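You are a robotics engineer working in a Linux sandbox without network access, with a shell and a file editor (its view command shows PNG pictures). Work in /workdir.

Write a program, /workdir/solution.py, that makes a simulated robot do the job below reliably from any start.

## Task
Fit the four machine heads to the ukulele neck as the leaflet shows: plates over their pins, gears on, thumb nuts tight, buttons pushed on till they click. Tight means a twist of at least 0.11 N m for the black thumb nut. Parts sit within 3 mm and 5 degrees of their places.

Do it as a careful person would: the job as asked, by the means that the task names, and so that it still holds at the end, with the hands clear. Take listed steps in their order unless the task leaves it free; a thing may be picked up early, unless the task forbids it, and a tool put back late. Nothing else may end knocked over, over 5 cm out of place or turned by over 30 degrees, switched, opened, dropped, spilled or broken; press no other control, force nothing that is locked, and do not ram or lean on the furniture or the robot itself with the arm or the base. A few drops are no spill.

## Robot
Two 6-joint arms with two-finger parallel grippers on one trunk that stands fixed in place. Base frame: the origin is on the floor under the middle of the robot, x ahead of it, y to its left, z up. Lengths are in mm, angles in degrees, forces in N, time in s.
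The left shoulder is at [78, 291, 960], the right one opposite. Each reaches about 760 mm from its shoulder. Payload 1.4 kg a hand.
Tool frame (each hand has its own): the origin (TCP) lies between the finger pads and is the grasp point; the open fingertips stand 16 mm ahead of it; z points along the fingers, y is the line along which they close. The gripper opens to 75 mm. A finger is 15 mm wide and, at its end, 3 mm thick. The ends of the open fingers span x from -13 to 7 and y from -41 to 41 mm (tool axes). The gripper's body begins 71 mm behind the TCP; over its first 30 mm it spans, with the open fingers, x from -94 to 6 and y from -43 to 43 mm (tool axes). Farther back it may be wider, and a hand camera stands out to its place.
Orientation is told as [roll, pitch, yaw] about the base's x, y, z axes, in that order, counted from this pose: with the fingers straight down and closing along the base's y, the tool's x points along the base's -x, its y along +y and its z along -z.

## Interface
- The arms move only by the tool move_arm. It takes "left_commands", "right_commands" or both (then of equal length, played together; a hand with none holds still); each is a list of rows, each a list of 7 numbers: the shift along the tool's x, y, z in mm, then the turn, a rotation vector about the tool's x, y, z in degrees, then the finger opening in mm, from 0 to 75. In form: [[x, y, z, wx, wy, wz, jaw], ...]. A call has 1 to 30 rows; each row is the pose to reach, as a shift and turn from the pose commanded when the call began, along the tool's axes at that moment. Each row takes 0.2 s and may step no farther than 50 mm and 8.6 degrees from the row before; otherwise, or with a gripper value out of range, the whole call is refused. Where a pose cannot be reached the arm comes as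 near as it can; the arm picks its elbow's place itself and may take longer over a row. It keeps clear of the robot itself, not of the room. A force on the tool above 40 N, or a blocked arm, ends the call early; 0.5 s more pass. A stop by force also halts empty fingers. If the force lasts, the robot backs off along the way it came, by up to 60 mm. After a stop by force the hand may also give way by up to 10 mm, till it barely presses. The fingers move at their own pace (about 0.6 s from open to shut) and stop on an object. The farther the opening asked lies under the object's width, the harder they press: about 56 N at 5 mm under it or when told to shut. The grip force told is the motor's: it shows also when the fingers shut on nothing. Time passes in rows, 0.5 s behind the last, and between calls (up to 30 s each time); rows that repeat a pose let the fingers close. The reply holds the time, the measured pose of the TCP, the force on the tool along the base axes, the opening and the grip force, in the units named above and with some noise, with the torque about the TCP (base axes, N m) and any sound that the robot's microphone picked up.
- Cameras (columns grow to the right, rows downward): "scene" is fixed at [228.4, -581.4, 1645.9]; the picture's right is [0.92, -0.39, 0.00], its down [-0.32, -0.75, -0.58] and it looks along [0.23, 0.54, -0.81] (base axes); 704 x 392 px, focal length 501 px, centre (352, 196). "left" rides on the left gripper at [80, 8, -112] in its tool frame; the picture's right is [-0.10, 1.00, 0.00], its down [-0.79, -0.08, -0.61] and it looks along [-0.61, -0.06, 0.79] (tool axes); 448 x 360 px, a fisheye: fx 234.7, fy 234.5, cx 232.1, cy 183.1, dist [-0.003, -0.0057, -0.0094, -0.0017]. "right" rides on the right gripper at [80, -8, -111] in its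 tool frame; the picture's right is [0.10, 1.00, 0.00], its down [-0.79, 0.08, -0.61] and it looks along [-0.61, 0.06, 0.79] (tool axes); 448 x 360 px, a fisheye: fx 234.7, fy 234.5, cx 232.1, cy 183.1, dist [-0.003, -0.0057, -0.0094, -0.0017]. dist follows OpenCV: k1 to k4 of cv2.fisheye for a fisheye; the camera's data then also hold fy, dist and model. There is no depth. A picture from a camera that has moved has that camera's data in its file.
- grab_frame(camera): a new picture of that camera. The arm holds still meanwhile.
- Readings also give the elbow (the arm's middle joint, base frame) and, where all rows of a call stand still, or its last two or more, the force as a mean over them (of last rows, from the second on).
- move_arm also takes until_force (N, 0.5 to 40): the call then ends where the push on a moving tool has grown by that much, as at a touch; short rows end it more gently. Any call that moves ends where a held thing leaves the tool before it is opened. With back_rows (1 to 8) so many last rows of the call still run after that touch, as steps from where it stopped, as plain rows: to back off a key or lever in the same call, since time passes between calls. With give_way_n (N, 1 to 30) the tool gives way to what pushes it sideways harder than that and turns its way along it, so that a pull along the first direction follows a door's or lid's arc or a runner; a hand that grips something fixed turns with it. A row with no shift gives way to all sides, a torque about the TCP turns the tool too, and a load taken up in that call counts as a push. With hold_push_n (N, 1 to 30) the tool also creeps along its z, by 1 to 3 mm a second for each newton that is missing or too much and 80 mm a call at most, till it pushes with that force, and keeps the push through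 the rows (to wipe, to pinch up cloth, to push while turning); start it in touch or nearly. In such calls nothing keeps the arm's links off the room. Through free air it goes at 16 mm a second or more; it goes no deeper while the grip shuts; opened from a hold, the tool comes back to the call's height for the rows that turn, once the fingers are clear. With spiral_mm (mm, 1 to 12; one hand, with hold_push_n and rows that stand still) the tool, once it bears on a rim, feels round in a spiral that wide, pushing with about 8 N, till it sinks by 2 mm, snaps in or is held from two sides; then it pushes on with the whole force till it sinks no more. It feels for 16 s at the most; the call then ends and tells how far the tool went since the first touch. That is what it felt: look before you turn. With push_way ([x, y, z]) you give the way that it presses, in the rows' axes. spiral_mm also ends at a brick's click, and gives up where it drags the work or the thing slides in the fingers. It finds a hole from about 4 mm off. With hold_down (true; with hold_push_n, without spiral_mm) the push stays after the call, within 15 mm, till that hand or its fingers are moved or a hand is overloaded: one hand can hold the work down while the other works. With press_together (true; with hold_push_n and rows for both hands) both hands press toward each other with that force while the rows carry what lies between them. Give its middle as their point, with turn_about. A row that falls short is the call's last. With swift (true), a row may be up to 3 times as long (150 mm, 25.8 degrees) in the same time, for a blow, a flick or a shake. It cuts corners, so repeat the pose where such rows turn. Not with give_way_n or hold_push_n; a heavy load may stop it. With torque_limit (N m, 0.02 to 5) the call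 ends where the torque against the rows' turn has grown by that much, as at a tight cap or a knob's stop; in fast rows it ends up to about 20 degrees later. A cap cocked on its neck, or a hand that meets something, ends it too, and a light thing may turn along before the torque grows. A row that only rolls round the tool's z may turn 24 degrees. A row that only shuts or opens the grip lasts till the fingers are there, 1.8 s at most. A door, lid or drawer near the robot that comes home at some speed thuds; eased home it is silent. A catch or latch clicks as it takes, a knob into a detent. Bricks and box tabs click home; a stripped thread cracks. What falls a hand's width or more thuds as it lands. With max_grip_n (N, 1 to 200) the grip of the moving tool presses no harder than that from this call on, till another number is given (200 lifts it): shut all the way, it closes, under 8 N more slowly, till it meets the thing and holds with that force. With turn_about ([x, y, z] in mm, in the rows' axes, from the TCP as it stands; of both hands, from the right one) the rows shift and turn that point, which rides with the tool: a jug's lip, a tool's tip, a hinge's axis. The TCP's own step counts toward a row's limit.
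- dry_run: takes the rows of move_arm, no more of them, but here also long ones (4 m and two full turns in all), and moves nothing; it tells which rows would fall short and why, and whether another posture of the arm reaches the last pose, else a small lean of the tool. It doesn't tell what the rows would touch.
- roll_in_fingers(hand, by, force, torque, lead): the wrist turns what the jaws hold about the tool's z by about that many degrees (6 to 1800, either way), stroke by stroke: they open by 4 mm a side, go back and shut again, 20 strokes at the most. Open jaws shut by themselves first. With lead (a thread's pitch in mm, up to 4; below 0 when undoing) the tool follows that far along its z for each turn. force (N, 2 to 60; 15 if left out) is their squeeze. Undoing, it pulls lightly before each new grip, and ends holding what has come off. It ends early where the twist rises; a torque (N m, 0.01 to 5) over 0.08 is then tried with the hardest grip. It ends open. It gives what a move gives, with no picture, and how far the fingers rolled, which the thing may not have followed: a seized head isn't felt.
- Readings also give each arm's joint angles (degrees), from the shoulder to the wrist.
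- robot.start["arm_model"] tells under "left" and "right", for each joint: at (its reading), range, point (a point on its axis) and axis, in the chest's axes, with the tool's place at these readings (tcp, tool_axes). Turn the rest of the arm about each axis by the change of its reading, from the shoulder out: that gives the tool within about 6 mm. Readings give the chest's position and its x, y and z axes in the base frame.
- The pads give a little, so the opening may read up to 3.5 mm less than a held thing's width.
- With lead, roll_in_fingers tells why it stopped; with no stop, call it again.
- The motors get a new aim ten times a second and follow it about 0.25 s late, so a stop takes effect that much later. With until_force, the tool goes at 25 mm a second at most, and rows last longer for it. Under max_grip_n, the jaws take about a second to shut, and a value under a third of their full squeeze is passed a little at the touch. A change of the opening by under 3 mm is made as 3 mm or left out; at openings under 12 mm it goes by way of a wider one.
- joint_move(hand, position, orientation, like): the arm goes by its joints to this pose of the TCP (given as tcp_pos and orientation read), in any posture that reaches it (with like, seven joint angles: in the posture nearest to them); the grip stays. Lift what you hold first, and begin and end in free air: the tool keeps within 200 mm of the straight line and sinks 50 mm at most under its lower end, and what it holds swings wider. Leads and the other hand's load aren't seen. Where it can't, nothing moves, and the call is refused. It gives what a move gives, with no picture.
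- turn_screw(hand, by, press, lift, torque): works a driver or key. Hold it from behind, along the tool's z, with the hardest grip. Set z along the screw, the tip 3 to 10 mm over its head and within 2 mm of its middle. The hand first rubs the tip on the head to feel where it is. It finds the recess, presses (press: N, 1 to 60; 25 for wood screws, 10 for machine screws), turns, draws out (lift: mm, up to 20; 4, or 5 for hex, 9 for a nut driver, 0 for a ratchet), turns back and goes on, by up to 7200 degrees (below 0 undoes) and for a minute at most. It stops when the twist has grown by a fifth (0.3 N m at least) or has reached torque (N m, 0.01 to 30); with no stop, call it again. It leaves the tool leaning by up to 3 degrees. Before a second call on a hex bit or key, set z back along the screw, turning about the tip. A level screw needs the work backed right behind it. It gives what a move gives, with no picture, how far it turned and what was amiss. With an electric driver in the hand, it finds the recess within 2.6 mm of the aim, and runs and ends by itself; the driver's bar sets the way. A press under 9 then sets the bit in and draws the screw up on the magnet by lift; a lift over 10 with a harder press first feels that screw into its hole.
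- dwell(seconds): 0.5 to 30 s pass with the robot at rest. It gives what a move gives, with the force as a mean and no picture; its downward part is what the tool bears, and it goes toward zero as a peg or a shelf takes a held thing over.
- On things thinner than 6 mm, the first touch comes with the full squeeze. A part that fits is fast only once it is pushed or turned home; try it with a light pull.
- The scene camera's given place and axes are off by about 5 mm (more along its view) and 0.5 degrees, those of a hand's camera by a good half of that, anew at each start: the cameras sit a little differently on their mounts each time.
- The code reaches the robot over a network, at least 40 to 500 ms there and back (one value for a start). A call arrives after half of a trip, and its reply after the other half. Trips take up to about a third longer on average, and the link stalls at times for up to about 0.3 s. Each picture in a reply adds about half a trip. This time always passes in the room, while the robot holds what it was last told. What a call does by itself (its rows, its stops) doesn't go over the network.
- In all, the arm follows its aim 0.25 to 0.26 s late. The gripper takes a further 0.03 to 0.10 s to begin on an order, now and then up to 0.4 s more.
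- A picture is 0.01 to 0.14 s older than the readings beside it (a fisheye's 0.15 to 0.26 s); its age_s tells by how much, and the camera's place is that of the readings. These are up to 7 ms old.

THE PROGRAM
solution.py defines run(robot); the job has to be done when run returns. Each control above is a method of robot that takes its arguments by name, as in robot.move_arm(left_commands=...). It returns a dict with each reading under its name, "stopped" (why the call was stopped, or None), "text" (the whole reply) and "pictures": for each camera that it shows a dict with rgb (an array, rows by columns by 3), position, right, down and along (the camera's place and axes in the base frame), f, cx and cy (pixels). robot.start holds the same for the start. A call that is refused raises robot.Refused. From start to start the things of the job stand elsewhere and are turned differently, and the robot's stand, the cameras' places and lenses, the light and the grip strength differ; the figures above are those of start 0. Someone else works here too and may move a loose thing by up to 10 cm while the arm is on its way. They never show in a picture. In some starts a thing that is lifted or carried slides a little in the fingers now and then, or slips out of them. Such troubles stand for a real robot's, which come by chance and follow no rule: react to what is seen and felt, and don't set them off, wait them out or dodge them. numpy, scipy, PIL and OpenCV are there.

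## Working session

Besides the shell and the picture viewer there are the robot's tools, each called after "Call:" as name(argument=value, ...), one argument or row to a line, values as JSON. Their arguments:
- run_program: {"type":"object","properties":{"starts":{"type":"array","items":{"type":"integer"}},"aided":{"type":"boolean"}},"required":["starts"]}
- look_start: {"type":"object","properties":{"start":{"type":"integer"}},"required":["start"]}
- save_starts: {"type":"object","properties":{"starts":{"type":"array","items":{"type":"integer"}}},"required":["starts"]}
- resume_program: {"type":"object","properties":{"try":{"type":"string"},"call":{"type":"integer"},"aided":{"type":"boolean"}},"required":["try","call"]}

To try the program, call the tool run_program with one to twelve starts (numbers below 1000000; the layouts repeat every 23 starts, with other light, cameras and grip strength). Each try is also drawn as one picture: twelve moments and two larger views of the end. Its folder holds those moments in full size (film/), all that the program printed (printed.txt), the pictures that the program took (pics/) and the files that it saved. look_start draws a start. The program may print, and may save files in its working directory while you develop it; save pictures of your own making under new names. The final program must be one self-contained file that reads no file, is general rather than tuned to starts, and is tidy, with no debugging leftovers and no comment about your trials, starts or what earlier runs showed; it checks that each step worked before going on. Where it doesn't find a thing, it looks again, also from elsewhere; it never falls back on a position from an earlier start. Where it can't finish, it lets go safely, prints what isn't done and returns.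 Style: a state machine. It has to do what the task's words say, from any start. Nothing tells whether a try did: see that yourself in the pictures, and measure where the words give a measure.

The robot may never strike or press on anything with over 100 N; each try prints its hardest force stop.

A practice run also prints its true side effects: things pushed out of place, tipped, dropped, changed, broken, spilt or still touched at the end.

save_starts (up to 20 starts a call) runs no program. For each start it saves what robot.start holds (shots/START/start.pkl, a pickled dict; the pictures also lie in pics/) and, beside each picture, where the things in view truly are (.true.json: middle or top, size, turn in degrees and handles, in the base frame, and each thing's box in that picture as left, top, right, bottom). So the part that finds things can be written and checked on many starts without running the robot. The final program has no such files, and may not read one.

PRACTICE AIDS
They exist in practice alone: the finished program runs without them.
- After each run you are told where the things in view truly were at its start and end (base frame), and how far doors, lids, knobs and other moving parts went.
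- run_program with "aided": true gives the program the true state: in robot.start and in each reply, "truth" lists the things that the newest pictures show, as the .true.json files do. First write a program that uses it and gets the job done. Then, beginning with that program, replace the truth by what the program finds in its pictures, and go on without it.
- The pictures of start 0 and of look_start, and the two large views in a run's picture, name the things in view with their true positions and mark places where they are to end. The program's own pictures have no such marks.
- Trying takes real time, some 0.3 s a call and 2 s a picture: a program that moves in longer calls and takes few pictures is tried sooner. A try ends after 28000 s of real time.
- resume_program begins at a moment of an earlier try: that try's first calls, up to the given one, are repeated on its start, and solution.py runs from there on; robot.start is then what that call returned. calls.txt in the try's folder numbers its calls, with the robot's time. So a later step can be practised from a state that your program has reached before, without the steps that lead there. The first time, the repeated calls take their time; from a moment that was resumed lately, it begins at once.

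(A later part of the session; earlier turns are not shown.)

View /workdir/runs/028_start30/film.png

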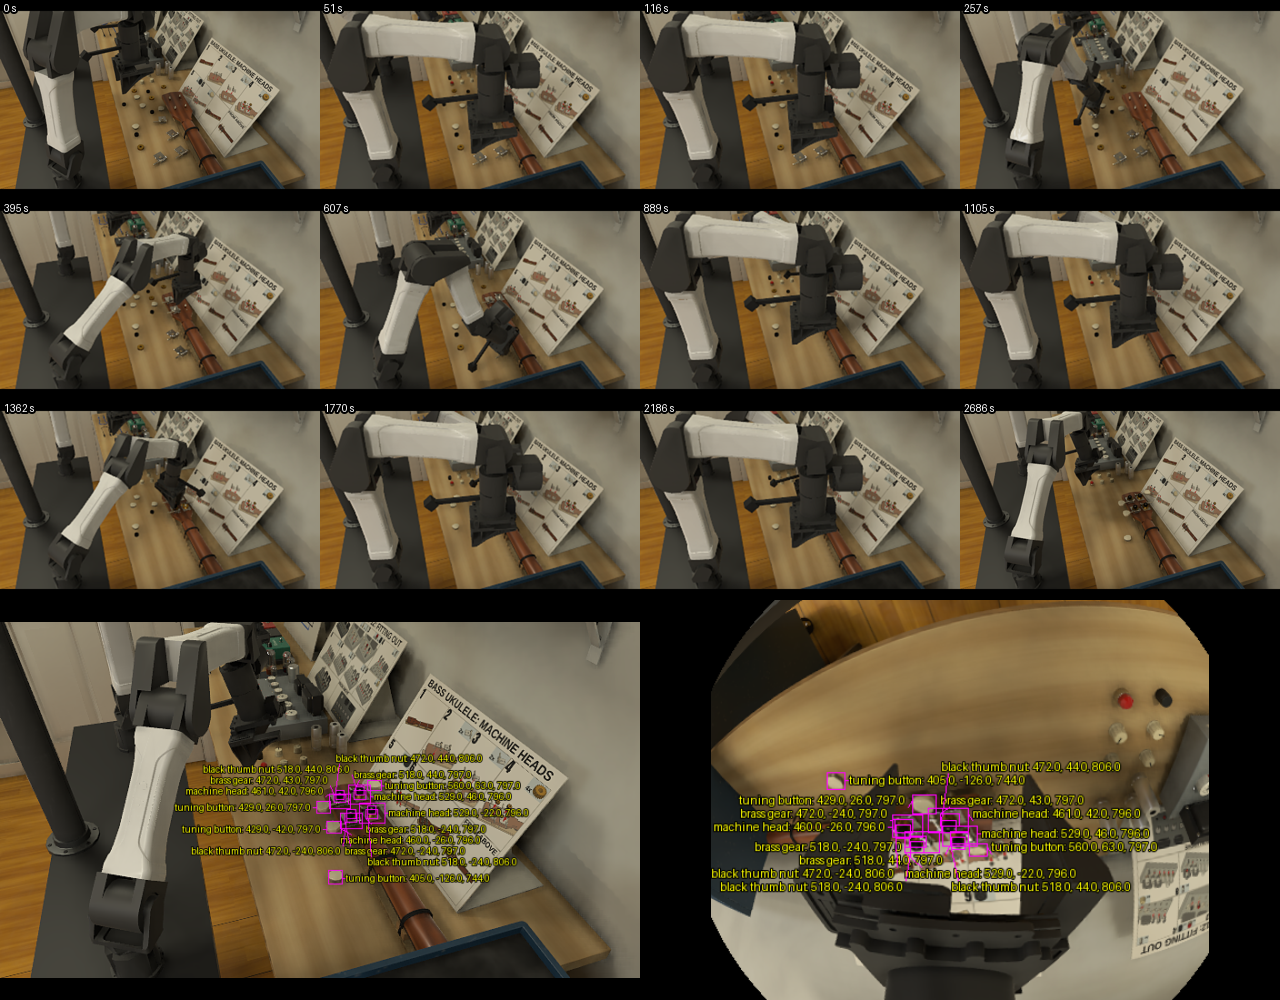

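```bash
cd /workdir && awk '/^\[143 /{f=1} /^\[163 /{f=0} f' runs/028_start30/notes.txt | cut -c1-170; echo ......; awk '/^\[809 /{f=1} /^\[886 /{f=0} f' runs/028_start30/notes.txt | grep -v "see neck" | cut -c1-170
```

```text
[143 t=430] STATE approach
[143 t=430] PLAN plate 2 [372.56 -67.48 741.88] left 180.0 15.0 True 5.73 2.72 [520.54  43.49 785.12] -179.98
[147 t=442]   see neck ok sup 0.62 n 50 sur 1.0 [-0.97 -0.37 -0.3   0.07  0.04 -0.2 ]
[147 t=442]   see plate ok sup 0.88 n 133 sur 1.1 [-1.64  0.24  0.21  0.06 -0.12  0.15]
[147 t=442] confirm plate 0.87 0.63 [0.02 0.   0.   0.   0.   0.01]
[147 t=442] STATE pick
[149 t=446]   see neck ok sup 0.69 n 47 sur 0.6 [-0.33  0.33 -0.26  0.05  0.06  0.05]
[149 t=446]   see plate ok sup 0.87 n 140 sur 0.9 [-0.13  0.09 -0.12  0.05 -0.21  0.11]
[150 t=451] touch 0.11
[151 t=454] pick off [-0.98  1.11 -0.14 -0.14  0.06  0.01]
[152 t=456] gap 6.1 57.8
[153 t=457] STATE bring
[156 t=466]   see neck ok sup 0.83 n 187 sur 0.9 [ 0.69  0.8  -0.35  0.04 -0.07  0.05]
[156 t=466]   see plate* ok sup 0.60 n 108 sur 1.5 [ 1.2   0.09  1.32  3.85  4.45 -0.48]
[156 t=466] line up True [ 3.43  1.34 12.01  3.64  4.04 -0.57] [0.83 0.26 1.03 1.15 0.89 0.51]
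[156 t=466] TROUBLE the part has shifted too far in the fingers
[156 t=466] STATE recover
[156 t=466] STATE put_back
[159 t=474]   see neck ok sup 0.47 n 126 sur 0.5 [ 0.36  0.49  0.18  0.   -0.05  0.04]
[159 t=474]   see plate ok sup 0.95 n 102 sur 3.7 [-1.08  0.16 -1.33 -1.28 -2.34  0.27]
[160 t=480] set down at -0.19 [-0.1 -0.4  1.7]
[162 t=485] STATE choose
[162 t=485] STATE approach
[162 t=485] PLAN plate 2 [366.13  -9.65 742.17] left 180.0 15.0 True 6.48 3.46 [520.82  44.28 785.37] -179.97
[164 t=488]   see neck NO sup 0.31 n 136 sur 0.7 [ 0.15  0.83 -0.07  0.04  0.    0.09]
[164 t=488]   see plate ok sup 0.92 n 133 sur 0.8 [-1.06 -0.08 -0.37 -0.01 -0.02  0.75]
[164 t=488] confirm plate 0.91 0.6 [-0.23  0.05  0.    0.    0.   -0.09]
[164 t=488] STATE pick
[166 t=492]   see neck NO sup 0.40 n 97 sur 1.0 [-0.01  1.11 -0.16  0.08  0.03  0.11]
[166 t=492]   see plate ok sup 0.85 n 140 sur 1.4 [-0.29  0.53 -0.79  0.02 -0.12 -0.11]
[167 t=496] touch 0.78
[168 t=500] pick off [-1.14 -0.07 -0.61 -0.08 -0.29 -0.16]
[169 t=501] gap 6.1 57.7
[170 t=503] STATE bring
[172 t=508]   see neck ok sup 0.78 n 186 sur 0.5 [ 0.05  0.57 -0.09  0.03  0.   -0.  ]
[172 t=508]   see plate* ok sup 0.69 n 102 sur 1.5 [-0.54  0.78 -0.33  2.95  6.37  0.88]
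[172 t=508] line up True [0.37 1.66 8.71 2.73 6.06 0.8 ] [0.82 0.28 1.07 1.26 0.88 0.6 ]
[172 t=508] TROUBLE the part has shifted too far in the fingers
[172 t=508] STATE recover
[172 t=508] STATE put_back
[175 t=518]   see neck ok sup 0.50 n 124 sur 0.8 [-0.45 -0.93 -0.07 -0.05 -0.   -0.11]
[175 t=518]   see plate* ok sup 0.91 n 103 sur 1.1 [ 0.74 -0.27  0.29 -1.23 -7.42 -1.13]
[176 t=523] set down at -0.75 [0.1 0.  2.9]
[178 t=528] STATE choose
[178 t=528] STATE approach
[178 t=528] PLAN plate 2 [364.97  -9.46 742.13] left 180.0 15.0 True 5.9 2.88 [520.68  44.43 785.33] -179.94
[180 t=532]   see neck NO sup 0.32 n 137 sur 1.2 [ 0.35  1.43 -0.06  0.08 -0.01  0.14]
[180 t=532]   see plate ok sup 0.85 n 135 sur 2.2 [-0.41  4.17 -0.22  0.12 -0.07  1.25]
[180 t=532] confirm plate 0.86 0.62 [-0.14  0.06  0.    0.    0.   -0.  ]
[180 t=532] STATE pick
[182 t=535]   see neck NO sup 0.39 n 95 sur 2.1 [ 0.74  2.18  0.42  0.13 -0.06  0.23]
[182 t=535]   see plate ok sup 0.89 n 139 sur 0.7 [-0.16  0.26 -0.25  0.05 -0.05 -0.17]
[183 t=540] touch 0.8
[184 t=543] pick off [-1.39  0.16 -0.6  -0.03 -0.03  0.11]
[185 t=545] gap 6.1 58.2
[186 t=547] STATE bring
[188 t=552]   see neck ok sup 0.82 n 190 sur 0.9 [ 0.49  0.92 -0.12  0.02 -0.01  0.07]
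[188 t=552]   see plate* ok sup 0.54 n 110 sur 1.0 [ 0.71 -0.27  0.78  0.14  4.78  3.39]
[188 t=552] line up True [ 1.42  1.6  13.78  0.2   4.65  3.11] [0.89 0.35 1.09 1.26 0.84 0.8 ]
[190 t=555]   see neck ok sup 0.75 n 186 sur 1.2 [ 0.71  1.09  0.27  0.05 -0.08  0.08]
[190 t=555]   see plate* ok sup 0.74 n 110 sur 0.8 [ 0.44  0.16 -0.58  0.3  -4.38 -2.56]
[190 t=555] line up True [ 0.45 -0.63 -2.68  0.23 -4.68 -2.54] [0.93 0.3  1.   1.03 0.61 0.6 ]
[192 t=559]   see neck ok sup 0.74 n 183 sur 0.5 [-0.31 -0.23 -0.3  -0.01  0.04 -0.06]
[192 t=559]   see plate ok sup 0.79 n 109 sur 1.6 [-0.76  0.27 -0.61  0.6  -0.08 -0.51]
[192 t=559] line up True [ 0.19 -1.37 -4.17  0.4  -0.33 -0.42] [0.7  0.25 0.76 0.7  0.45 0.39]
[194 t=562]   see neck ok sup 0.79 n 183 sur 0.4 [-0.22 -0.05 -0.1   0.01  0.03 -0.04]
[194 t=562]   see plate ok sup 0.81 n 108 sur 0.5 [-0.17  0.04 -0.15  0.1  -0.09 -0.09]
[194 t=562] line up True [ 1.13 -1.52 -3.52 -0.15 -0.58 -0.01] [0.58 0.22 0.64 0.56 0.37 0.32]
[195 t=565] STATE put_on
[196 t=568] lower 13 0 [ 0.85 -0.6  10.66 -0.07 -0.19 -0.05] [-0.3  0.4 -0.1]
[197 t=571] lower 6.6 0 [-0.11 -0.02  5.88  0.03  0.01  0.13] [ 0.4 -1.1 -0.6]
[198 t=575] lower 0 3 [-0.11 -0.39 -0.85 -0.24  0.15  0.1 ] [ 0.8 -1.   1.7]
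[198 t=575] STATE release
[200 t=580] STATE check
[201 t=580]   see neck ok sup 0.74 n 205 sur 0.4 [-0.01 -0.1   0.27 -0.02 -0.02 -0.02]
[201 t=580]   see plate ok sup 0.71 n 132 sur 2.1 [-0.38 -0.41  0.49  0.05 -0.45 -0.17]
[201 t=580] AFTER plate [-0.42 -0.33  0.23  0.04 -0.45 -0.2 ]
[201 t=580] STATE choose
[201 t=580] STATE approach
[201 t=580] PLAN plate 3 [ 426.23 -204.47  742.27] right 0.0 40.0 False 22.2 5.85 [371.05 -54.1  736.12] 90.0
[205 t=595]   see neck ok sup 0.65 n 105 sur 0.3 [ 0.57 -0.26  0.07 -0.01 -0.02 -0.05]
[205 t=595]   see plate ok sup 0.62 n 146 sur 0.5 [0.03 1.3  0.01 0.03 0.05 0.72]
[205 t=595] confirm plate 0.62 0.42 [0.02 0.02 0.   0.   0.   0.1 ]
[205 t=595] STATE pick
[207 t=599]   see neck ok sup 0.62 n 95 sur 0.7 [ 0.14  0.11  0.42  0.12  0.03 -0.04]
[207 t=599]   see plate ok sup 0.68 n 152 sur 1.9 [-0.02  0.56 -0.1   0.11  0.15  0.47]
[208 t=603] touch -0.41
[209 t=607] pick off [-1.01 -0.42 -0.08  0.02 -0.25 -0.16]
[210 t=609] gap 6.1 58.1
[211 t=610] STATE restage
[213 t=616]   see neck NO sup 0.31 n 150 sur 1.5 [-1.38  1.39  0.26 -0.01 -0.03  0.19]
[213 t=616]   see plate ok sup 0.70 n 130 sur 2.5 [ 0.8   0.12  0.54 -0.51  1.43  0.36]
[214 t=622] set down at 0.99 [-1.3 -0.8  3.7]
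[216 t=627] STATE approach
[216 t=627] PLAN plate 3 [371.94 -66.06 742.7 ] left 180.0 25.0 True 7.55 3.55 [521.09 -23.15 785.93] -179.92
[219 t=639]   see neck ok sup 0.61 n 67 sur 1.5 [ 0.53  1.24 -0.6  -0.07  0.12  0.27]
[219 t=639]   see plate ok sup 0.87 n 134 sur 1.7 [-2.48 -0.31  0.4   0.1   0.05  0.32]
[219 t=639] confirm plate 0.87 0.56 [ 0.12 -0.03  0.    0.    0.    0.01]
[219 t=639] STATE pick
[221 t=642]   see neck NO sup 0.44 n 57 sur 0.6 [-0.17  0.06 -0.05 -0.06  0.03  0.06]
[221 t=642]   see plate ok sup 0.84 n 145 sur 0.9 [ 0.1   0.38  0.01  0.07 -0.13  0.01]
[222 t=647] touch 0.34
[223 t=650] pick off [-1.61  1.38 -0.65 -0.31 -0.22  0.06]
[224 t=652] gap 6.1 58.0
[225 t=654] STATE bring
[228 t=661]   see neck ok sup 0.89 n 184 sur 1.4 [-0.18  0.61  0.4  -0.08  0.15  0.15]
[228 t=661]   see plate* ok sup 0.80 n 104 sur 0.7 [-0.    0.05  0.68 -1.36 -1.23 -2.01]
[228 t=661] line up True [ 1.24 -0.8  11.11 -1.58 -1.44 -1.89] [1.1  0.34 0.8  0.81 0.66 0.67]
[230 t=665]   see neck ok sup 0.84 n 173 sur 1.7 [-0.7  -0.63  0.52 -0.08  0.07 -0.01]
[230 t=665]   see plate ok sup 0.73 n 102 sur 1.6 [ 0.84 -0.14  0.65  0.18 -0.21  0.55]
[230 t=665] line up True [ 1.18 -1.34 -3.2  -0.06 -0.45  0.62] [0.88 0.29 0.64 0.6  0.5  0.52]
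[232 t=668]   see neck ok sup 0.83 n 172 sur 1.0 [-0.35 -0.26  0.09 -0.01  0.04  0.01]
[232 t=668]   see plate* ok sup 0.70 n 108 sur 2.4 [-2.81  0.94 -2.26  4.64  6.42  1.88]
[232 t=668] line up True [-1.   -0.02 -4.77  4.49  6.02  1.97] [0.99 0.29 0.86 0.89 0.71 0.53]
[232 t=668] TROUBLE the part has shifted too far in the fingers
[232 t=668] STATE recover
[232 t=668] STATE put_back
[236 t=680]   see neck ok sup 0.56 n 153 sur 0.8 [ 0.61  0.32  0.68 -0.05 -0.08  0.08]
[236 t=680]   see plate* ok sup 0.89 n 102 sur 1.4 [ 1.33 -0.46  1.27 -2.92 -5.53 -0.22]
[237 t=686] set down at -0.82 [-1.   0.   2.5]
[239 t=691] STATE choose
[239 t=691] STATE approach
[239 t=691] PLAN plate 3 [370.43 -65.08 742.68] left 180.0 25.0 True 7.69 3.69 [521.05 -22.8  785.89] -179.93
[241 t=694]   see neck ok sup 0.59 n 147 sur 1.0 [ 0.61  0.89  0.35  0.02 -0.07  0.13]
[241 t=694]   see plate ok sup 0.87 n 135 sur 0.9 [ 0.35 -0.3  -0.39 -0.06 -0.04  0.3 ]
[241 t=694] confirm plate 0.88 0.6 [-0.41  0.06  0.    0.    0.   -0.16]
[241 t=694] STATE pick
[243 t=698]   see neck ok sup 0.65 n 106 sur 0.7 [-0.16 -0.09 -0.19  0.09  0.02 -0.07]
[243 t=698]   see plate ok sup 0.87 n 143 sur 2.7 [-0.04  1.46  0.52  0.16 -0.01 -0.15]
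[244 t=702] touch -0.42
[245 t=706] pick off [-0.94  0.04  0.09  0.04 -0.16  0.04]
[246 t=708] gap 6.1 58.1
[247 t=709] STATE bring
[249 t=714]   see neck ok sup 0.83 n 180 sur 0.9 [-0.22 -0.06  0.   -0.12  0.1   0.1 ]
[249 t=714]   see plate ok sup 0.67 n 104 sur 0.9 [ 0.09 -0.03  0.14  0.44 -0.53 -0.31]
[249 t=714] line up True [ 2.38 -1.97  8.82  0.   -1.05 -0.24] [0.57 0.29 0.48 0.57 0.54 0.64]
[251 t=718]   see neck ok sup 0.82 n 173 sur 1.2 [-0.68 -0.4   0.28  0.01  0.05 -0.02]
[251 t=718]   see plate* ok sup 0.74 n 111 sur 1.2 [-0.73  0.38  0.06 -0.17  8.13  1.47]
[251 t=718] line up True [-0.2  -0.45 -2.29 -0.32  7.82  1.46] [0.95 0.33 0.91 1.11 1.07 0.53]
[251 t=718] TROUBLE the part has shifted too far in the fingers
[251 t=718] STATE recover
[251 t=718] STATE put_back
[255 t=730]   see neck ok sup 0.54 n 137 sur 0.7 [-0.3  -0.61 -0.09 -0.11  0.05 -0.01]
[255 t=730]   see plate* ok sup 0.88 n 103 sur 1.3 [ 0.85 -0.39  0.27  0.61 -8.61 -2.59]
[256 t=735] set down at 0.04 [ 0.  -0.3  3.8]
[258 t=740] STATE choose
[258 t=740] STATE approach
[258 t=740] PLAN plate 3 [371.1  -64.5  742.67] right 180.0 20.0 True 7.66 3.66 [521.07 -22.85 785.92] -179.93
[261 t=750]   see neck ok sup 0.49 n 170 sur 0.6 [ 0.53 -0.22  0.63  0.05 -0.1  -0.07]
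[261 t=750]   see plate ok sup 0.94 n 134 sur 1.4 [-1.9   0.51 -0.24 -0.03 -0.05  1.79]
[261 t=750] confirm plate 0.93 0.65 [-0.4   0.04  0.    0.    0.   -0.06]
[261 t=750] STATE pick
[263 t=754]   see neck ok sup 0.71 n 86 sur 1.4 [ 0.83 -1.08  0.27  0.03 -0.06 -0.2 ]
[263 t=754]   see plate ok sup 0.89 n 139 sur 1.7 [-0.86  0.3  -0.22 -0.03 -0.05  0.03]
[264 t=758] touch -0.35
[265 t=762] pick off [-0.4   0.47 -0.05 -0.13  0.04 -0.04]
[266 t=763] gap 6.0 58.2
[267 t=764] STATE bring
[269 t=770]   see neck ok sup 0.86 n 182 sur 1.0 [ 0.62  0.55 -0.19  0.07 -0.08  0.03]
[269 t=770]   see plate* ok sup 0.45 n 105 sur 3.8 [-0.3   0.6   2.47 11.33  0.67  0.44]
[269 t=770] line up True [ 0.74  1.93 11.75 11.63  0.24  0.54] [1.2  0.36 1.04 1.02 0.78 0.99]
[271 t=774]   see neck ok sup 0.83 n 174 sur 1.1 [-0.29  1.22  0.32  0.11 -0.    0.11]
[271 t=774]   see plate ok sup 0.61 n 105 sur 2.0 [ 0.72  0.12  0.55  0.02 -0.33  1.4 ]
[271 t=774] line up True [ 1.39  1.88 -1.72  0.4  -0.52  1.42] [0.85 0.3  0.75 0.73 0.52 0.64]
[273 t=777]   see neck ok sup 0.85 n 174 sur 0.7 [0.02 0.43 0.15 0.05 0.01 0.01]
[273 t=777]   see plate* ok sup 0.50 n 113 sur 1.6 [ 0.55 -1.25 -0.16 -0.38 -1.03  4.96]
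[273 t=777] line up True [ 1.83 -0.51 -1.64 -0.15 -1.38  4.95] [1.02 0.31 0.87 0.81 0.77 0.45]
[275 t=780]   see neck ok sup 0.88 n 175 sur 0.8 [ 0.53 -0.27  0.   -0.   -0.01 -0.08]
[275 t=780]   see plate* ok sup 0.63 n 104 sur 2.2 [-1.22  1.55  0.34  2.75  2.97 -6.19]
[275 t=780] line up True [ 1.13  1.24 -3.12  2.82  2.48 -6.06] [1.01 0.3  0.9  0.93 0.98 0.71]
[276 t=783] STATE put_on
[277 t=786] lower 13 0 [ 1.17  0.31 12.34  0.22 -0.27 -0.04] [-1.8 -0.4  0.3]
[278 t=789] lower 6.6 0 [ 0.15 -0.81  5.2  -0.11  0.1  -0.03] [1.  0.2 0. ]
[279 t=793] lower 0 3 [-0.68 -0.8  -0.1   0.07  0.34  0.31] [0.4 0.2 2.9]
[279 t=793] STATE release
[281 t=798] STATE check
[282 t=798]   see neck ok sup 0.82 n 199 sur 1.7 [-1.04  1.36 -0.44  0.06  0.09  0.22]
[282 t=798]   see plate ok sup 0.68 n 124 sur 2.5 [-0.76  0.15  0.42 -0.21 -0.55  0.78]
[282 t=798] AFTER plate [-0.63  0.08  0.3  -0.18 -0.52  0.75]
[282 t=798] STATE choose
[282 t=798] STATE approach
[282 t=798] PLAN gear 0 [ 297.56 -139.87  740.39] left 270.0 10.0 True 4.63 2.3 [474.89  45.43 787.75] 60.1
[287 t=816]   see gear ok sup 0.95 n 58 sur 1.2 [-1.4   2.62  0.66 -0.05 -0.01 -0.02]
[287 t=816] confirm gear 1.0 0.72 [ 0.16  0.24  0.    0.    0.   -0.  ]
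[287 t=816] STATE pick
[289 t=819]   see gear ok sup 0.86 n 65 sur 1.5 [ 0.68  0.82  0.53 -0.06 -0.01  0.04]
[290 t=824] touch -0.36
[291 t=827] pick off [ 0.15  0.4  -0.91  0.09  0.06  0.1 ]
[292 t=829] gap 23.1 57.3
[293 t=831] STATE bring
[295 t=837]   see neck ok sup 0.73 n 144 sur 0.8 [-0.03 -0.77  0.34 -0.01 -0.08 -0.07]
[295 t=837]   see gear ok sup 0.87 n 52 sur 1.2 [ 0.54  0.    0.34  0.02 -0.41 -0.01]
[295 t=837] line up True [-0.32  0.5  12.04  0.07  0.01  0.03] [0.53 0.28 0.64 0.73 0.77 0.27]
[297 t=841]   see neck ok sup 0.76 n 135 sur 0.7 [ 0.14  0.19  0.05  0.04 -0.02  0.11]
[297 t=841]   see gear ok sup 0.90 n 52 sur 0.6 [-0.13 -0.03  0.13 -0.01 -0.28 -0.  ]
[297 t=841] line up True [ 1.23 -1.07  0.7  -0.09 -0.14 -0.18] [0.5  0.24 0.6  0.67 0.71 0.26]
[297 t=841] STATE put_on
[298 t=844] lower 11 0 [ 0.67 -0.14 13.81  0.01 -0.24 -0.07] [-0.2  0.1  0. ]
[299 t=847] lower 19 0 [ 0.44  0.29 19.32  0.11 -0.04  0.05] [-1.4  1.2  0. ]
[300 t=847]   see neck ok sup 0.77 n 132 sur 0.7 [ 0.16 -0.04  0.2   0.01 -0.03  0.09]
[300 t=847]   see gear ok sup 0.87 n 52 sur 0.7 [-0.08 -0.01  0.18 -0.11 -0.41 -0.  ]
[301 t=851] lower 11 0 [-1.96  0.06  8.58 -0.01  0.15 -0.11] [-1.   0.4 -0.3]
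[302 t=854] lower 4.6 0 [-0.29  0.44  4.3  -0.01 -0.06  0.1 ] [ 0.7 -0.4 -1.1]
[303 t=858] lower 0 3 [-0.13  1.17  2.74  0.08  0.19 -0.06] [ 0.4 -1.6  5.5]
[303 t=858] STATE release
[305 t=863] STATE check
[306 t=863]   see neck ok sup 0.62 n 156 sur 0.6 [-0.14 -0.15 -0.09  0.05 -0.02 -0.07]
[306 t=863]   see gear ok sup 0.84 n 51 sur 2.6 [-0.15  1.1  -0.43 -0.01 -0.12 -0.05]
[306 t=863] AFTER gear [-0.21  0.83 -0.12 -0.01 -0.13 -0.  ]
[306 t=863] STATE choose
[306 t=863] STATE approach
[306 t=863] PLAN gear 1 [501.71 213.77 740.42] left 0.0 15.0 True 5.76 2.72 [475.06 -22.61 787.79] -29.88
[308 t=868]   see neck ok sup 0.56 n 115 sur 0.5 [ 0.14  0.43 -0.29  0.08 -0.03 -0.01]
[308 t=868]   see gear ok sup 0.95 n 59 sur 0.6 [-1.7   0.44  0.2   0.03  0.01  0.04]
[308 t=868] confirm gear 0.88 0.6 [-0.32  0.04  0.    0.    0.   -0.  ]
[308 t=868] STATE pick
[310 t=872]   see neck ok sup 0.54 n 72 sur 1.6 [-0.92 -0.42  0.14 -0.02  0.05 -0.1 ]
[310 t=872]   see gear ok sup 0.89 n 63 sur 3.4 [-0.19 -1.27 -0.25 -0.09  0.01  0.01]
[311 t=877] touch -1.39
[312 t=880] pick off [-0.63 -1.63 -0.34  0.13 -0.07  0.15]
[313 t=882] gap 22.6 57.6
[314 t=883] STATE bring
[316 t=889]   see neck ok sup 0.82 n 185 sur 1.2 [ 0.8   1.07  0.06  0.06 -0.09  0.22]
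[316 t=889]   see gear ok sup 0.89 n 53 sur 0.6 [ 0.03 -0.03  0.13  0.17 -0.42  0.  ]
[316 t=889] line up True [ 0.38 -1.66 12.57 -0.04 -0.11 -0.33] [0.53 0.32 0.62 0.71 0.74 0.27]
[318 t=892]   see neck ok sup 0.82 n 164 sur 0.9 [-0.22 -0.24 -0.34  0.01 -0.   -0.09]
[318 t=892]   see gear ok sup 0.96 n 53 sur 0.6 [ 0.09  0.06 -0.06  0.04  0.25 -0.01]
[318 t=892] line up True [-0.57  0.45 -1.1   0.07  0.24  0.21] [0.51 0.29 0.55 0.63 0.66 0.27]
< truncated lines 229-853 >
... sur 0.8 [ 0.64  0.18 -0.09  0.05 -0.12 -0.05]
[819 t=2424]   see button ok sup 0.88 n 49 sur 0.9 [-0.12  0.02  0.03 -0.37 -0.63  0.05]
[819 t=2424] line up True [ 1.14  0.29 12.72 -0.24 -0.78  0.1 ] [0.71 0.5  0.41 0.57 0.65 1.23]
[821 t=2427]   see neck ok sup 0.57 n 56 sur 1.3 [ 0.21 -0.62  0.12 -0.11 -0.03 -0.02]
[821 t=2427]   see button ok sup 0.90 n 31 sur 0.7 [ 0.08  0.02 -0.15  0.31 -0.3   0.41]
[821 t=2427] line up True [ 0.86  1.36 -3.31  0.78 -0.02  0.29] [0.72 0.53 0.4  0.67 0.7  1.46]
[823 t=2430]   see neck ok sup 0.69 n 57 sur 1.2 [-0.09  0.61  0.08  0.14  0.01 -0.04]
[823 t=2430]   see button ok sup 0.93 n 44 sur 0.9 [-0.07 -0.16 -0.01  0.04 -0.69 -0.27]
[823 t=2430] line up True [ 1.15  0.21 -1.03  0.05 -0.56 -0.45] [0.69 0.48 0.38 0.62 0.64 1.26]
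[823 t=2430] STATE push_on
[824 t=2430]   see neck ok sup 0.72 n 55 sur 0.5 [-0.03  0.11  0.01  0.03 -0.   -0.01]
[824 t=2430]   see button ok sup 0.91 n 44 sur 0.9 [-0.07 -0.07  0.01  0.2  -0.7  -0.03]
[824 t=2430]   see plate NO sup 0.17 n 29 sur 1.1 [-0.04  0.18  0.01 -0.01 -0.01 -2.11]
[824 t=2430] SHAFT [  23.  -34.    0.   -0.   -0. -180.] [-13.87   0.36  -1.03   0.24  -0.63  -0.24]
[826 t=2437] askew 7 -5.3 2.63 [ 0.2  0.  -0.8]
[827 t=2443] OFFER 0 [-7.34  1.03 -2.5   0.26  0.17 -0.17] [ 0.5 -0.9  0. ]
[829 t=2447]   see neck ok sup 0.76 n 53 sur 0.6 [ 0.3   0.21  0.07  0.09 -0.05 -0.07]
[829 t=2447]   see button ok sup 0.76 n 33 sur 0.7 [ 0.06  0.02 -0.08  0.31 -0.29  0.52]
[829 t=2447]   see plate NO sup 0.43 n 28 sur 1.3 [-0.03  0.53 -0.04 -0.03 -0.04 -2.05]
[829 t=2447] SHAFT [ 23. -34.   0.  -0.   0. 180.] [-14.93   0.89  -2.7    0.33   0.42   0.36]
[831 t=2453] askew 7 -5.3 2.49 [ 0.3 -0.7  0. ]
[832 t=2460] OFFER 1 [-7.01  0.32 -0.2   0.28  0.    0.04] [-0.8 -0.6 -0.1]
[834 t=2463]   see neck ok sup 0.79 n 56 sur 0.3 [ 0.19  0.12  0.18  0.02 -0.05  0.  ]
[834 t=2463]   see button ok sup 0.82 n 45 sur 0.9 [ 0.   -0.12 -0.07  0.53 -0.27 -0.64]
[834 t=2463]   see plate NO sup 0.00 n 30 sur 0.2 [-0.04  0.01  0.02  0.    0.   -0.41]
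[834 t=2463] SHAFT [ 23. -34.   0.  -0.   0. 180.] [-15.54   0.99  -1.09   0.7   -0.09  -1.  ]
[836 t=2470] askew 7 -5.3 -1.95 [-1.3 -0.9 -1.8]
[837 t=2473] askew 7 -1.3 -0.0 [-1.3 -1.1 -1.1]
[838 t=2479] OFFER 2 [ 7.64  2.08 -7.25  0.64 -1.8   0.54] [-0.8 -1.  -0.9]
[840 t=2484]   see neck ok sup 0.86 n 51 sur 0.5 [ 0.03  0.49 -0.02  0.08 -0.03 -0.01]
[840 t=2484]   see button ok sup 0.88 n 26 sur 0.5 [ 0.01 -0.12 -0.09  0.13 -0.27 -0.07]
[840 t=2484]   see plate NO sup 0.00 n 28 sur 0.0 [-0.    0.01 -0.   -0.   -0.   -0.08]
[840 t=2484] SHAFT [ 23. -34.   0.  -0.   0. 180.] [-16.61   2.26  -6.62   0.2   -1.62   1.09]
[842 t=2490] askew 7 -5.3 2.5 [ 0.  -1.3 -0.5]
[843 t=2497] OFFER 3 [-7.21 -0.29 -0.2  -0.19  0.06  0.07] [ 0.5 -0.2 -0.4]
[845 t=2501]   see neck ok sup 0.83 n 56 sur 0.3 [ 0.07  0.27  0.01  0.03 -0.03  0.01]
[845 t=2501]   see button ok sup 0.89 n 44 sur 1.1 [-0.31 -0.07  0.32  0.01  0.47 -0.67]
[845 t=2501]   see plate NO sup 0.00 n 29 sur 0.0 [-0.   -0.01  0.    0.    0.    0.06]
[845 t=2501] SHAFT [ 23. -34.   0.   0.  -0. 180.] [-15.69  -0.88   0.18  -0.34   0.61  -0.53]
[847 t=2507] askew 7 -5.3 -1.57 [-2.1 -1.3 -0.8]
[848 t=2510] askew 7 -1.3 -0.28 [1.  0.7 0.4]
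[849 t=2516] OFFER 4 [ 8.4  -0.08 -6.96  0.52 -1.71  0.44] [ 0.9 -0.5 -0.6]
[851 t=2520]   see neck ok sup 0.83 n 56 sur 0.4 [ 0.27 -0.02 -0.1   0.01 -0.06 -0.02]
[851 t=2520]   see button ok sup 0.92 n 37 sur 1.5 [-0.47  0.25  0.1  -0.39 -0.91  0.02]
[851 t=2520]   see plate NO sup 0.03 n 31 sur 0.1 [ 0.    0.01 -0.   -0.   -0.   -0.09]
[851 t=2520] SHAFT [ 23. -34.   0.   0.  -0. 180.] [-15.93  -0.7   -4.81  -0.24  -2.57   1.27]
[853 t=2527] askew 7 -5.3 2.85 [-0.4 -0.3  0.7]
[854 t=2534] OFFER 5 [-7.65 -0.1  -0.3  -0.05  0.08 -0.02] [ 2.6 -0.4  0. ]
[856 t=2537]   see neck ok sup 0.81 n 59 sur 0.6 [ 0.1   0.63  0.41  0.09 -0.08  0.03]
[856 t=2537]   see button ok sup 0.73 n 44 sur 0.9 [-0.22 -0.16  0.21  0.05  0.22 -0.67]
[856 t=2537]   see plate NO sup 0.00 n 28 sur 0.0 [ 0.  0.  0.  0.  0. -0.]
[856 t=2537] SHAFT [ 23. -34.   0.   0.   0. 180.] [-15.74  -1.39   0.87   0.28   1.07  -0.68]
[858 t=2544] askew 7 -5.3 -0.4 [-0.5 -0.7 -1. ]
[859 t=2547] askew 7 -1.3 -1.11 [ 0.7  0.3 -1.1]
[860 t=2554] OFFER 6 [ 8.09  2.66 -8.95  0.42 -1.64  0.37] [-2.9 -1.6 -1.1]
[862 t=2558]   see neck ok sup 0.76 n 53 sur 0.4 [ 0.38 -0.01  0.13  0.05 -0.06 -0.07]
[862 t=2558]   see button ok sup 0.91 n 22 sur 0.5 [ 0.13  0.04 -0.14 -0.12 -0.1  -0.07]
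[862 t=2558]   see plate NO sup 0.00 n 27 sur 0.3 [-0.02  0.08 -0.   -0.   -0.01 -0.48]
[862 t=2558] SHAFT [ 23. -34.  -0.  -0.  -0. 180.] [-15.19   1.57  -8.94   0.17  -1.87   1.02]
[864 t=2565] askew 7 -5.3 1.95 [ 0.6  0.6 -0.6]
[865 t=2567] askew 7 -1.3 5.66 [2.1 1.2 0.9]
[866 t=2574] OFFER 7 [-7.03 -0.88  0.56 -0.34  0.35 -0.03] [ 0.9 -0.1 -0.7]
[867 t=2578] TROUBLE the button's socket does not find the shaft
[867 t=2578] STATE recover
[867 t=2578] STATE put_back
[870 t=2586]   see neck NO sup 0.12 n 73 sur 0.9 [-0.46 -0.76 -0.91 -0.16  0.06 -0.02]
[870 t=2586]   see button ok sup 0.63 n 49 sur 0.5 [-0.06  0.03 -0.01 -0.22 -0.36 -0.07]
[871 t=2591] set down at -0.59 [-0.7 -0.7  4.2]
[873 t=2596] STATE choose
[873 t=2596] STATE approach
[873 t=2596] PLAN button 3 [ 406.96 -125.55  741.32] right 180.0 35.0 True 9.72 5.17 [564.64  -6.07 788.23] 180.0
[875 t=2600]   see neck NO sup 0.09 n 87 sur 0.5 [ 0.31  0.25  0.6   0.11 -0.06 -0.02]
[875 t=2600]   see button NO sup 0.00 n 50 sur 0.0 [ 0.  0.  0. -0.  0. -0.]
[875 t=2600] confirm button 0.0 0.0 [   3.63    6.23    0.     -0.     -0.   -165.18]
[875 t=2600] STATE find_again
[877 t=2604]   see neck ok sup 0.53 n 62 sur 0.4 [ 0.05 -0.57 -0.38 -0.08  0.01 -0.03]
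[879 t=2609]   see neck ok sup 0.48 n 47 sur 0.4 [ 0.33  0.11  0.37  0.04 -0.04 -0.03]
[881 t=2615]   see neck ok sup 0.65 n 101 sur 0.4 [-0.25 -0.27 -0.36 -0.07  0.03  0.  ]
[881 t=2615] FOUND
[884 t=2626]   see neck NO sup 0.86 n 35 sur 1.5 [-1.39 -0.89 -0.42  0.05  0.11 -0.27]
[884 t=2626] FOUND
[884 t=2626] STATE choose
[884 t=2626] STATE approach
[884 t=2626] PLAN button 3 [460.54 339.19 741.34] left 0.0 -30.0 True inf inf [564.64  -6.08 788.25] 179.99
[884 t=2626] SLIDE inf None
[884 t=2626] TROUBLE no hand can take the tuning button
[884 t=2626] STATE recover
[884 t=2626] STATE choose
[884 t=2626] STATE approach
[884 t=2626] PLAN button 3 [562.23 415.7  741.34] left 0.0 -30.0 True inf inf [564.64  -6.08 788.25] 179.99
[884 t=2626] SLIDE inf None
[884 t=2626] TROUBLE no hand can take the tuning button
[884 t=2626] STATE recover
[884 t=2626] STATE choose
[884 t=2626] STATE approach
[884 t=2626] PLAN button 3 [460.54 339.19 741.34] left 0.0 -30.0 True inf inf [564.64  -6.08 788.25] 179.99
[884 t=2626] SLIDE inf None
[884 t=2626] TROUBLE no hand can take the tuning button
[884 t=2626] STATE recover
[884 t=2626] STATE find_again
[889 t=2642]   see neck NO sup 0.81 n 26 sur 0.9 [ 0.69  0.99 -0.9   0.13  0.    0.1 ]
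[891 t=2648]   see neck ok sup 0.68 n 66 sur 0.4 [ 0.41  0.52 -0.17  0.07 -0.04  0.03]
[891 t=2648] FOUND ('button', 0.51, 406.0, 282.0)
[892 t=2652] FOUND
[892 t=2652] STATE choose
[892 t=2652] STATE approach
[892 t=2652] PLAN button 3 [405.91 282.46 741.37] left 180.0 35.0 True 10.11 5.13 [564.63  -6.09 788.28] 179.99
[894 t=2660]   see button NO sup 0.35 n 49 sur 2.8 [-7.58 -2.49  0.69  0.07  0.16  8.34]
[894 t=2660] confirm button 0.38 0.22 [ -9.32  -1.67   0.     0.     0.   143.19]
[894 t=2660] STATE find_again
[896 t=2664]   see neck ok sup 0.65 n 54 sur 0.5 [-0.07 -0.37 -0.12 -0.03  0.04 -0.02]
[898 t=2670]   see neck ok sup 0.66 n 65 sur 0.2 [ 0.18  0.18 -0.06  0.03 -0.02  0.01]
[900 t=2674]   see neck ok sup 0.79 n 95 sur 1.2 [-1.01 -1.34  0.32 -0.1   0.03 -0.17]
[900 t=2674] FOUND ('button', 0.5, 460.0, 282.0)
[903 t=2686]   see neck NO sup 0.40 n 70 sur 0.3 [ 0.25  0.21  0.4   0.02 -0.06  0.01]
[903 t=2686] FOUND
[903 t=2686] STATE choose
[903 t=2686] STATE approach
[903 t=2686] PLAN button 3 [394.72 418.48 741.4 ] left 0.0 -30.0 True inf inf [564.65  -6.1  788.31] 179.99
[903 t=2686] SLIDE inf None
[903 t=2686] TROUBLE no hand can take the tuning button
[903 t=2686] STATE report
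......
[809 t=2399] STATE approach
[809 t=2399] PLAN button 3 [294.64 -11.8  741.14] right 180.0 35.0 True 8.97 4.38 [564.66  -6.06 788.04] 180.0
[811 t=2403]   see button ok sup 1.00 n 50 sur 0.2 [ 0.09  0.15 -0.01  0.   -0.01  0.85]
[811 t=2403] confirm button 1.0 0.84 [-0.    0.01  0.    0.    0.    0.17]
[811 t=2403] STATE pick
[813 t=2406]   see button ok sup 0.96 n 54 sur 0.4 [ 0.36  0.03  0.04 -0.02 -0.02 -0.13]
[814 t=2411] touch 0.01
[815 t=2415] pick off [-0.64 -0.68 -0.22 -0.13 -0.2   0.12]
[816 t=2416] gap 25.8 57.5
[817 t=2418] STATE bring
[819 t=2424]   see button ok sup 0.88 n 49 sur 0.9 [-0.12  0.02  0.03 -0.37 -0.63  0.05]
[819 t=2424] line up True [ 1.14  0.29 12.72 -0.24 -0.78  0.1 ] [0.71 0.5  0.41 0.57 0.65 1.23]
[821 t=2427]   see button ok sup 0.90 n 31 sur 0.7 [ 0.08  0.02 -0.15  0.31 -0.3   0.41]
[821 t=2427] line up True [ 0.86  1.36 -3.31  0.78 -0.02  0.29] [0.72 0.53 0.4  0.67 0.7  1.46]
[823 t=2430]   see button ok sup 0.93 n 44 sur 0.9 [-0.07 -0.16 -0.01  0.04 -0.69 -0.27]
[823 t=2430] line up True [ 1.15  0.21 -1.03  0.05 -0.56 -0.45] [0.69 0.48 0.38 0.62 0.64 1.26]
[823 t=2430] STATE push_on
[824 t=2430]   see button ok sup 0.91 n 44 sur 0.9 [-0.07 -0.07  0.01  0.2  -0.7  -0.03]
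[824 t=2430]   see plate NO sup 0.17 n 29 sur 1.1 [-0.04  0.18  0.01 -0.01 -0.01 -2.11]
[824 t=2430] SHAFT [  23.  -34.    0.   -0.   -0. -180.] [-13.87   0.36  -1.03   0.24  -0.63  -0.24]
[826 t=2437] askew 7 -5.3 2.63 [ 0.2  0.  -0.8]
[827 t=2443] OFFER 0 [-7.34  1.03 -2.5   0.26  0.17 -0.17] [ 0.5 -0.9  0. ]
[829 t=2447]   see button ok sup 0.76 n 33 sur 0.7 [ 0.06  0.02 -0.08  0.31 -0.29  0.52]
[829 t=2447]   see plate NO sup 0.43 n 28 sur 1.3 [-0.03  0.53 -0.04 -0.03 -0.04 -2.05]
[829 t=2447] SHAFT [ 23. -34.   0.  -0.   0. 180.] [-14.93   0.89  -2.7    0.33   0.42   0.36]
[831 t=2453] askew 7 -5.3 2.49 [ 0.3 -0.7  0. ]
[832 t=2460] OFFER 1 [-7.01  0.32 -0.2   0.28  0.    0.04] [-0.8 -0.6 -0.1]
[834 t=2463]   see button ok sup 0.82 n 45 sur 0.9 [ 0.   -0.12 -0.07  0.53 -0.27 -0.64]
[834 t=2463]   see plate NO sup 0.00 n 30 sur 0.2 [-0.04  0.01  0.02  0.    0.   -0.41]
[834 t=2463] SHAFT [ 23. -34.   0.  -0.   0. 180.] [-15.54   0.99  -1.09   0.7   -0.09  -1.  ]
[836 t=2470] askew 7 -5.3 -1.95 [-1.3 -0.9 -1.8]
[837 t=2473] askew 7 -1.3 -0.0 [-1.3 -1.1 -1.1]
[838 t=2479] OFFER 2 [ 7.64  2.08 -7.25  0.64 -1.8   0.54] [-0.8 -1.  -0.9]
[840 t=2484]   see button ok sup 0.88 n 26 sur 0.5 [ 0.01 -0.12 -0.09  0.13 -0.27 -0.07]
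[840 t=2484]   see plate NO sup 0.00 n 28 sur 0.0 [-0.    0.01 -0.   -0.   -0.   -0.08]
[840 t=2484] SHAFT [ 23. -34.   0.  -0.   0. 180.] [-16.61   2.26  -6.62   0.2   -1.62   1.09]
[842 t=2490] askew 7 -5.3 2.5 [ 0.  -1.3 -0.5]
[843 t=2497] OFFER 3 [-7.21 -0.29 -0.2  -0.19  0.06  0.07] [ 0.5 -0.2 -0.4]
[845 t=2501]   see button ok sup 0.89 n 44 sur 1.1 [-0.31 -0.07  0.32  0.01  0.47 -0.67]
[845 t=2501]   see plate NO sup 0.00 n 29 sur 0.0 [-0.   -0.01  0.    0.    0.    0.06]
[845 t=2501] SHAFT [ 23. -34.   0.   0.  -0. 180.] [-15.69  -0.88   0.18  -0.34   0.61  -0.53]
[847 t=2507] askew 7 -5.3 -1.57 [-2.1 -1.3 -0.8]
[848 t=2510] askew 7 -1.3 -0.28 [1.  0.7 0.4]
[849 t=2516] OFFER 4 [ 8.4  -0.08 -6.96  0.52 -1.71  0.44] [ 0.9 -0.5 -0.6]
[851 t=2520]   see button ok sup 0.92 n 37 sur 1.5 [-0.47  0.25  0.1  -0.39 -0.91  0.02]
[851 t=2520]   see plate NO sup 0.03 n 31 sur 0.1 [ 0.    0.01 -0.   -0.   -0.   -0.09]
[851 t=2520] SHAFT [ 23. -34.   0.   0.  -0. 180.] [-15.93  -0.7   -4.81  -0.24  -2.57   1.27]
[853 t=2527] askew 7 -5.3 2.85 [-0.4 -0.3  0.7]
[854 t=2534] OFFER 5 [-7.65 -0.1  -0.3  -0.05  0.08 -0.02] [ 2.6 -0.4  0. ]
[856 t=2537]   see button ok sup 0.73 n 44 sur 0.9 [-0.22 -0.16  0.21  0.05  0.22 -0.67]
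[856 t=2537]   see plate NO sup 0.00 n 28 sur 0.0 [ 0.  0.  0.  0.  0. -0.]
[856 t=2537] SHAFT [ 23. -34.   0.   0.   0. 180.] [-15.74  -1.39   0.87   0.28   1.07  -0.68]
[858 t=2544] askew 7 -5.3 -0.4 [-0.5 -0.7 -1. ]
[859 t=2547] askew 7 -1.3 -1.11 [ 0.7  0.3 -1.1]
[860 t=2554] OFFER 6 [ 8.09  2.66 -8.95  0.42 -1.64  0.37] [-2.9 -1.6 -1.1]
[862 t=2558]   see button ok sup 0.91 n 22 sur 0.5 [ 0.13  0.04 -0.14 -0.12 -0.1  -0.07]
[862 t=2558]   see plate NO sup 0.00 n 27 sur 0.3 [-0.02  0.08 -0.   -0.   -0.01 -0.48]
[862 t=2558] SHAFT [ 23. -34.  -0.  -0.  -0. 180.] [-15.19   1.57  -8.94   0.17  -1.87   1.02]
[864 t=2565] askew 7 -5.3 1.95 [ 0.6  0.6 -0.6]
[865 t=2567] askew 7 -1.3 5.66 [2.1 1.2 0.9]
[866 t=2574] OFFER 7 [-7.03 -0.88  0.56 -0.34  0.35 -0.03] [ 0.9 -0.1 -0.7]
[867 t=2578] TROUBLE the button's socket does not find the shaft
[867 t=2578] STATE recover
[867 t=2578] STATE put_back
[870 t=2586]   see button ok sup 0.63 n 49 sur 0.5 [-0.06  0.03 -0.01 -0.22 -0.36 -0.07]
[871 t=2591] set down at -0.59 [-0.7 -0.7  4.2]
[873 t=2596] STATE choose
[873 t=2596] STATE approach
[873 t=2596] PLAN button 3 [ 406.96 -125.55  741.32] right 180.0 35.0 True 9.72 5.17 [564.64  -6.07 788.23] 180.0
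[875 t=2600]   see button NO sup 0.00 n 50 sur 0.0 [ 0.  0.  0. -0.  0. -0.]
[875 t=2600] confirm button 0.0 0.0 [   3.63    6.23    0.     -0.     -0.   -165.18]
[875 t=2600] STATE find_again
[881 t=2615] FOUND
[884 t=2626] FOUND
[884 t=2626] STATE choose
[884 t=2626] STATE approach
[884 t=2626] PLAN button 3 [460.54 339.19 741.34] left 0.0 -30.0 True inf inf [564.64  -6.08 788.25] 179.99
[884 t=2626] SLIDE inf None
[884 t=2626] TROUBLE no hand can take the tuning button
[884 t=2626] STATE recover
[884 t=2626] STATE choose
[884 t=2626] STATE approach
[884 t=2626] PLAN button 3 [562.23 415.7  741.34] left 0.0 -30.0 True inf inf [564.64  -6.08 788.25] 179.99
[884 t=2626] SLIDE inf None
[884 t=2626] TROUBLE no hand can take the tuning button
[884 t=2626] STATE recover
[884 t=2626] STATE choose
[884 t=2626] STATE approach
[884 t=2626] PLAN button 3 [460.54 339.19 741.34] left 0.0 -30.0 True inf inf [564.64  -6.08 788.25] 179.99
[884 t=2626] SLIDE inf None
[884 t=2626] TROUBLE no hand can take the tuning button
[884 t=2626] STATE recover
[884 t=2626] STATE find_again
[891 t=2648] FOUND ('button', 0.51, 406.0, 282.0)
[892 t=2652] FOUND
[892 t=2652] STATE choose
[892 t=2652] STATE approach
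[892 t=2652] PLAN button 3 [405.91 282.46 741.37] left 180.0 35.0 True 10.11 5.13 [564.63  -6.09 788.28] 179.99
[894 t=2660]   see button NO sup 0.35 n 49 sur 2.8 [-7.58 -2.49  0.69  0.07  0.16  8.34]
[894 t=2660] confirm button 0.38 0.22 [ -9.32  -1.67   0.     0.     0.   143.19]
[894 t=2660] STATE find_again
[900 t=2674] FOUND ('button', 0.5, 460.0, 282.0)
[903 t=2686] FOUND
[903 t=2686] STATE choose
[903 t=2686] STATE approach
[903 t=2686] PLAN button 3 [394.72 418.48 741.4 ] left 0.0 -30.0 True inf inf [564.65  -6.1  788.31] 179.99
[903 t=2686] SLIDE inf None
[903 t=2686] TROUBLE no hand can take the tuning button
[903 t=2686] STATE report
```

```bash
cd /workdir && cat dev/cases.py dev/replay.py dev/pics.py; cat > dev/n.sh <<'EOF'
#!/bin/bash
# n.sh RUN from to [exclude-pattern]
awk -v a=$2 -v b=$3 '{n=substr($1,2)+0; if(n>=a&&n<=b) print}' /workdir/runs/$1/notes.txt | grep -vE "${4:-zzzz}" | sed -E 's/ t=[0-9]+\]/]/; s/ +/ /g' | cut -c1-150
EOF
chmod +x dev/n.sh; tail -3 /tmp/r1.txt
```

```text
"SOL=RUN python3 dev/cases.py  -> out/cases/RUN.pkl with every sighting of the run, replayed with its own program"
from replay import *
name=os.environ['SOL'];out=[];names={id(NECK):'NECK',id(LEAFLET):'LEAFLET',id(PLATFORM):'PLATFORM',**{id(v):k for k,v in SHAPES.items()}}
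r=Replay(name);lib.note=lambda *a:None
look=Shop.look;take=Shop.take_in;cur={}
def mylook(s,arm):
    cur.update(arm=arm,colour=s.bench_colours[arm.side],gap=arm.gap);return look(s,arm)
def mytake(s,tracker,thing,support,count,slack,function):
    e,sl=s.belief.linearise(function);cur.update(expected=e,cov=sl@s.belief.cov@sl.T,slack=slack,thing=thing,shop=s);return take(s,tracker,thing,support,count,slack,function)
def tr(tag,*a):
    if tag!='sight' or cur['thing'] is None: return
    nm,t,g,off,cov,sur,good=a;s=cur['shop'];th=cur['thing'];arm=cur['arm']
    out.append(dict(run=name,call=r.n,kind=th.kind,shifted='*' in nm,good=good,support=g.support,pose=g.pose,expected=cur['expected'],cov=cur['cov'],slack=cur['slack'],
      where='bench' if th.parent is s.bench else 'neck' if th.parent is s.neck else 'hand',file=r.files[r.k-1],data=r.log[r.n-1][2]['pictures'][arm.side],colour=cur['colour'],gap=cur['gap'],
      screens=[(names.get(id(sh),'fingers'),inverse(p)) for sh,p in t.screens],shaft=t.shape is SHAFT))
Shop.look=mylook;Shop.take_in=mytake;lib.trace=tr
try: lib.run(r)
except End as e: print('replay',e,r.n,len(r.log))
os.makedirs('out/cases',exist_ok=True);pickle.dump(out,open(f'out/cases/{name}.pkl','wb'));print(name,len(out))
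from lib import *
import lib,glob
class End(BaseException): pass
class Replay:
    class Refused(Exception): pass
    def __init__(s,run,until=None):
        s.dir=glob.glob(f'/workdir/runs/{run}*')[0];s.start,s.log=pickle.load(open(s.dir+'/log.pkl','rb'));s.n=0;s.until=until or len(s.log)
        s.files=sorted((f for f in glob.glob(s.dir+'/pics/*.png') if '/000_' not in f),key=lambda f:int(f.split('/')[-1].split('_')[0]));s.k=0
        assert len(s.files)==sum(l[0]=='grab_frame' for l in s.log),len(s.files)
    def __getattr__(s,name):
        def call(**k):
            if s.n>=s.until: raise End('end')
            nm,kw,r=s.log[s.n];s.n+=1
            if nm!=name: raise End(f'call {s.n}: {name} but was {nm}')
            if 'refused' in r: raise s.Refused(r['refused'])
            r=dict(r)
            if r.get('pictures'): r['pictures']={c:dict(p,rgb=cv2.imread(s.files[s.k])[...,::-1].copy()) for c,p in r['pictures'].items()};s.k+=1
            return r
        return call
def replay(run,body,until=None,verbose=False):
    "returns robot, traces; robot.shop is the Shop"
    r=Replay(run,until);T=[]
    def tr(tag,*a): T.append((r.n,tag,*a))
    lib.trace=tr
    lib.note=(lambda *a:print(r.n,*a)) if verbose else (lambda *a:None)
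    init=Shop.__init__
    def keep(s,rob): r.shop=s;init(s,rob)
    Shop.__init__=keep
    try: body(r)
    except End as e: print('replay:',e,r.n)
    except Trouble as e: print('trouble',e,r.n)
    finally: Shop.__init__=init
    return r,T
def script(path):
    exec(open(path).read(),lib.__dict__);return lib.run
"python3 dev/pics.py RUN half call ... -> crops round the fingertips"
from lib import *
d=glob.glob(f'/workdir/runs/{sys.argv[1]}*')[0];h=int(sys.argv[2]);start,log=pickle.load(open(d+'/log.pkl','rb'))
files=sorted((f for f in glob.glob(d+'/pics/*.png') if '/000_' not in f),key=lambda f:int(f.split('/')[-1].split('_')[0]))
calls=[n for n,l in enumerate(log,1) if l[0]=='grab_frame'];ims=[]
for a in sys.argv[3:]:
    k=min(range(len(calls)),key=lambda i:abs(calls[i]-int(a)));im=cv2.imread(files[k])[...,::-1]
    ims.append(label(overlay(im,np.array([[232,168.]]),300 if h<150 else 375,False,h),str(calls[k])))
sheet(ims,5 if h<150 else 4)
20 45
21 43
22 44
```

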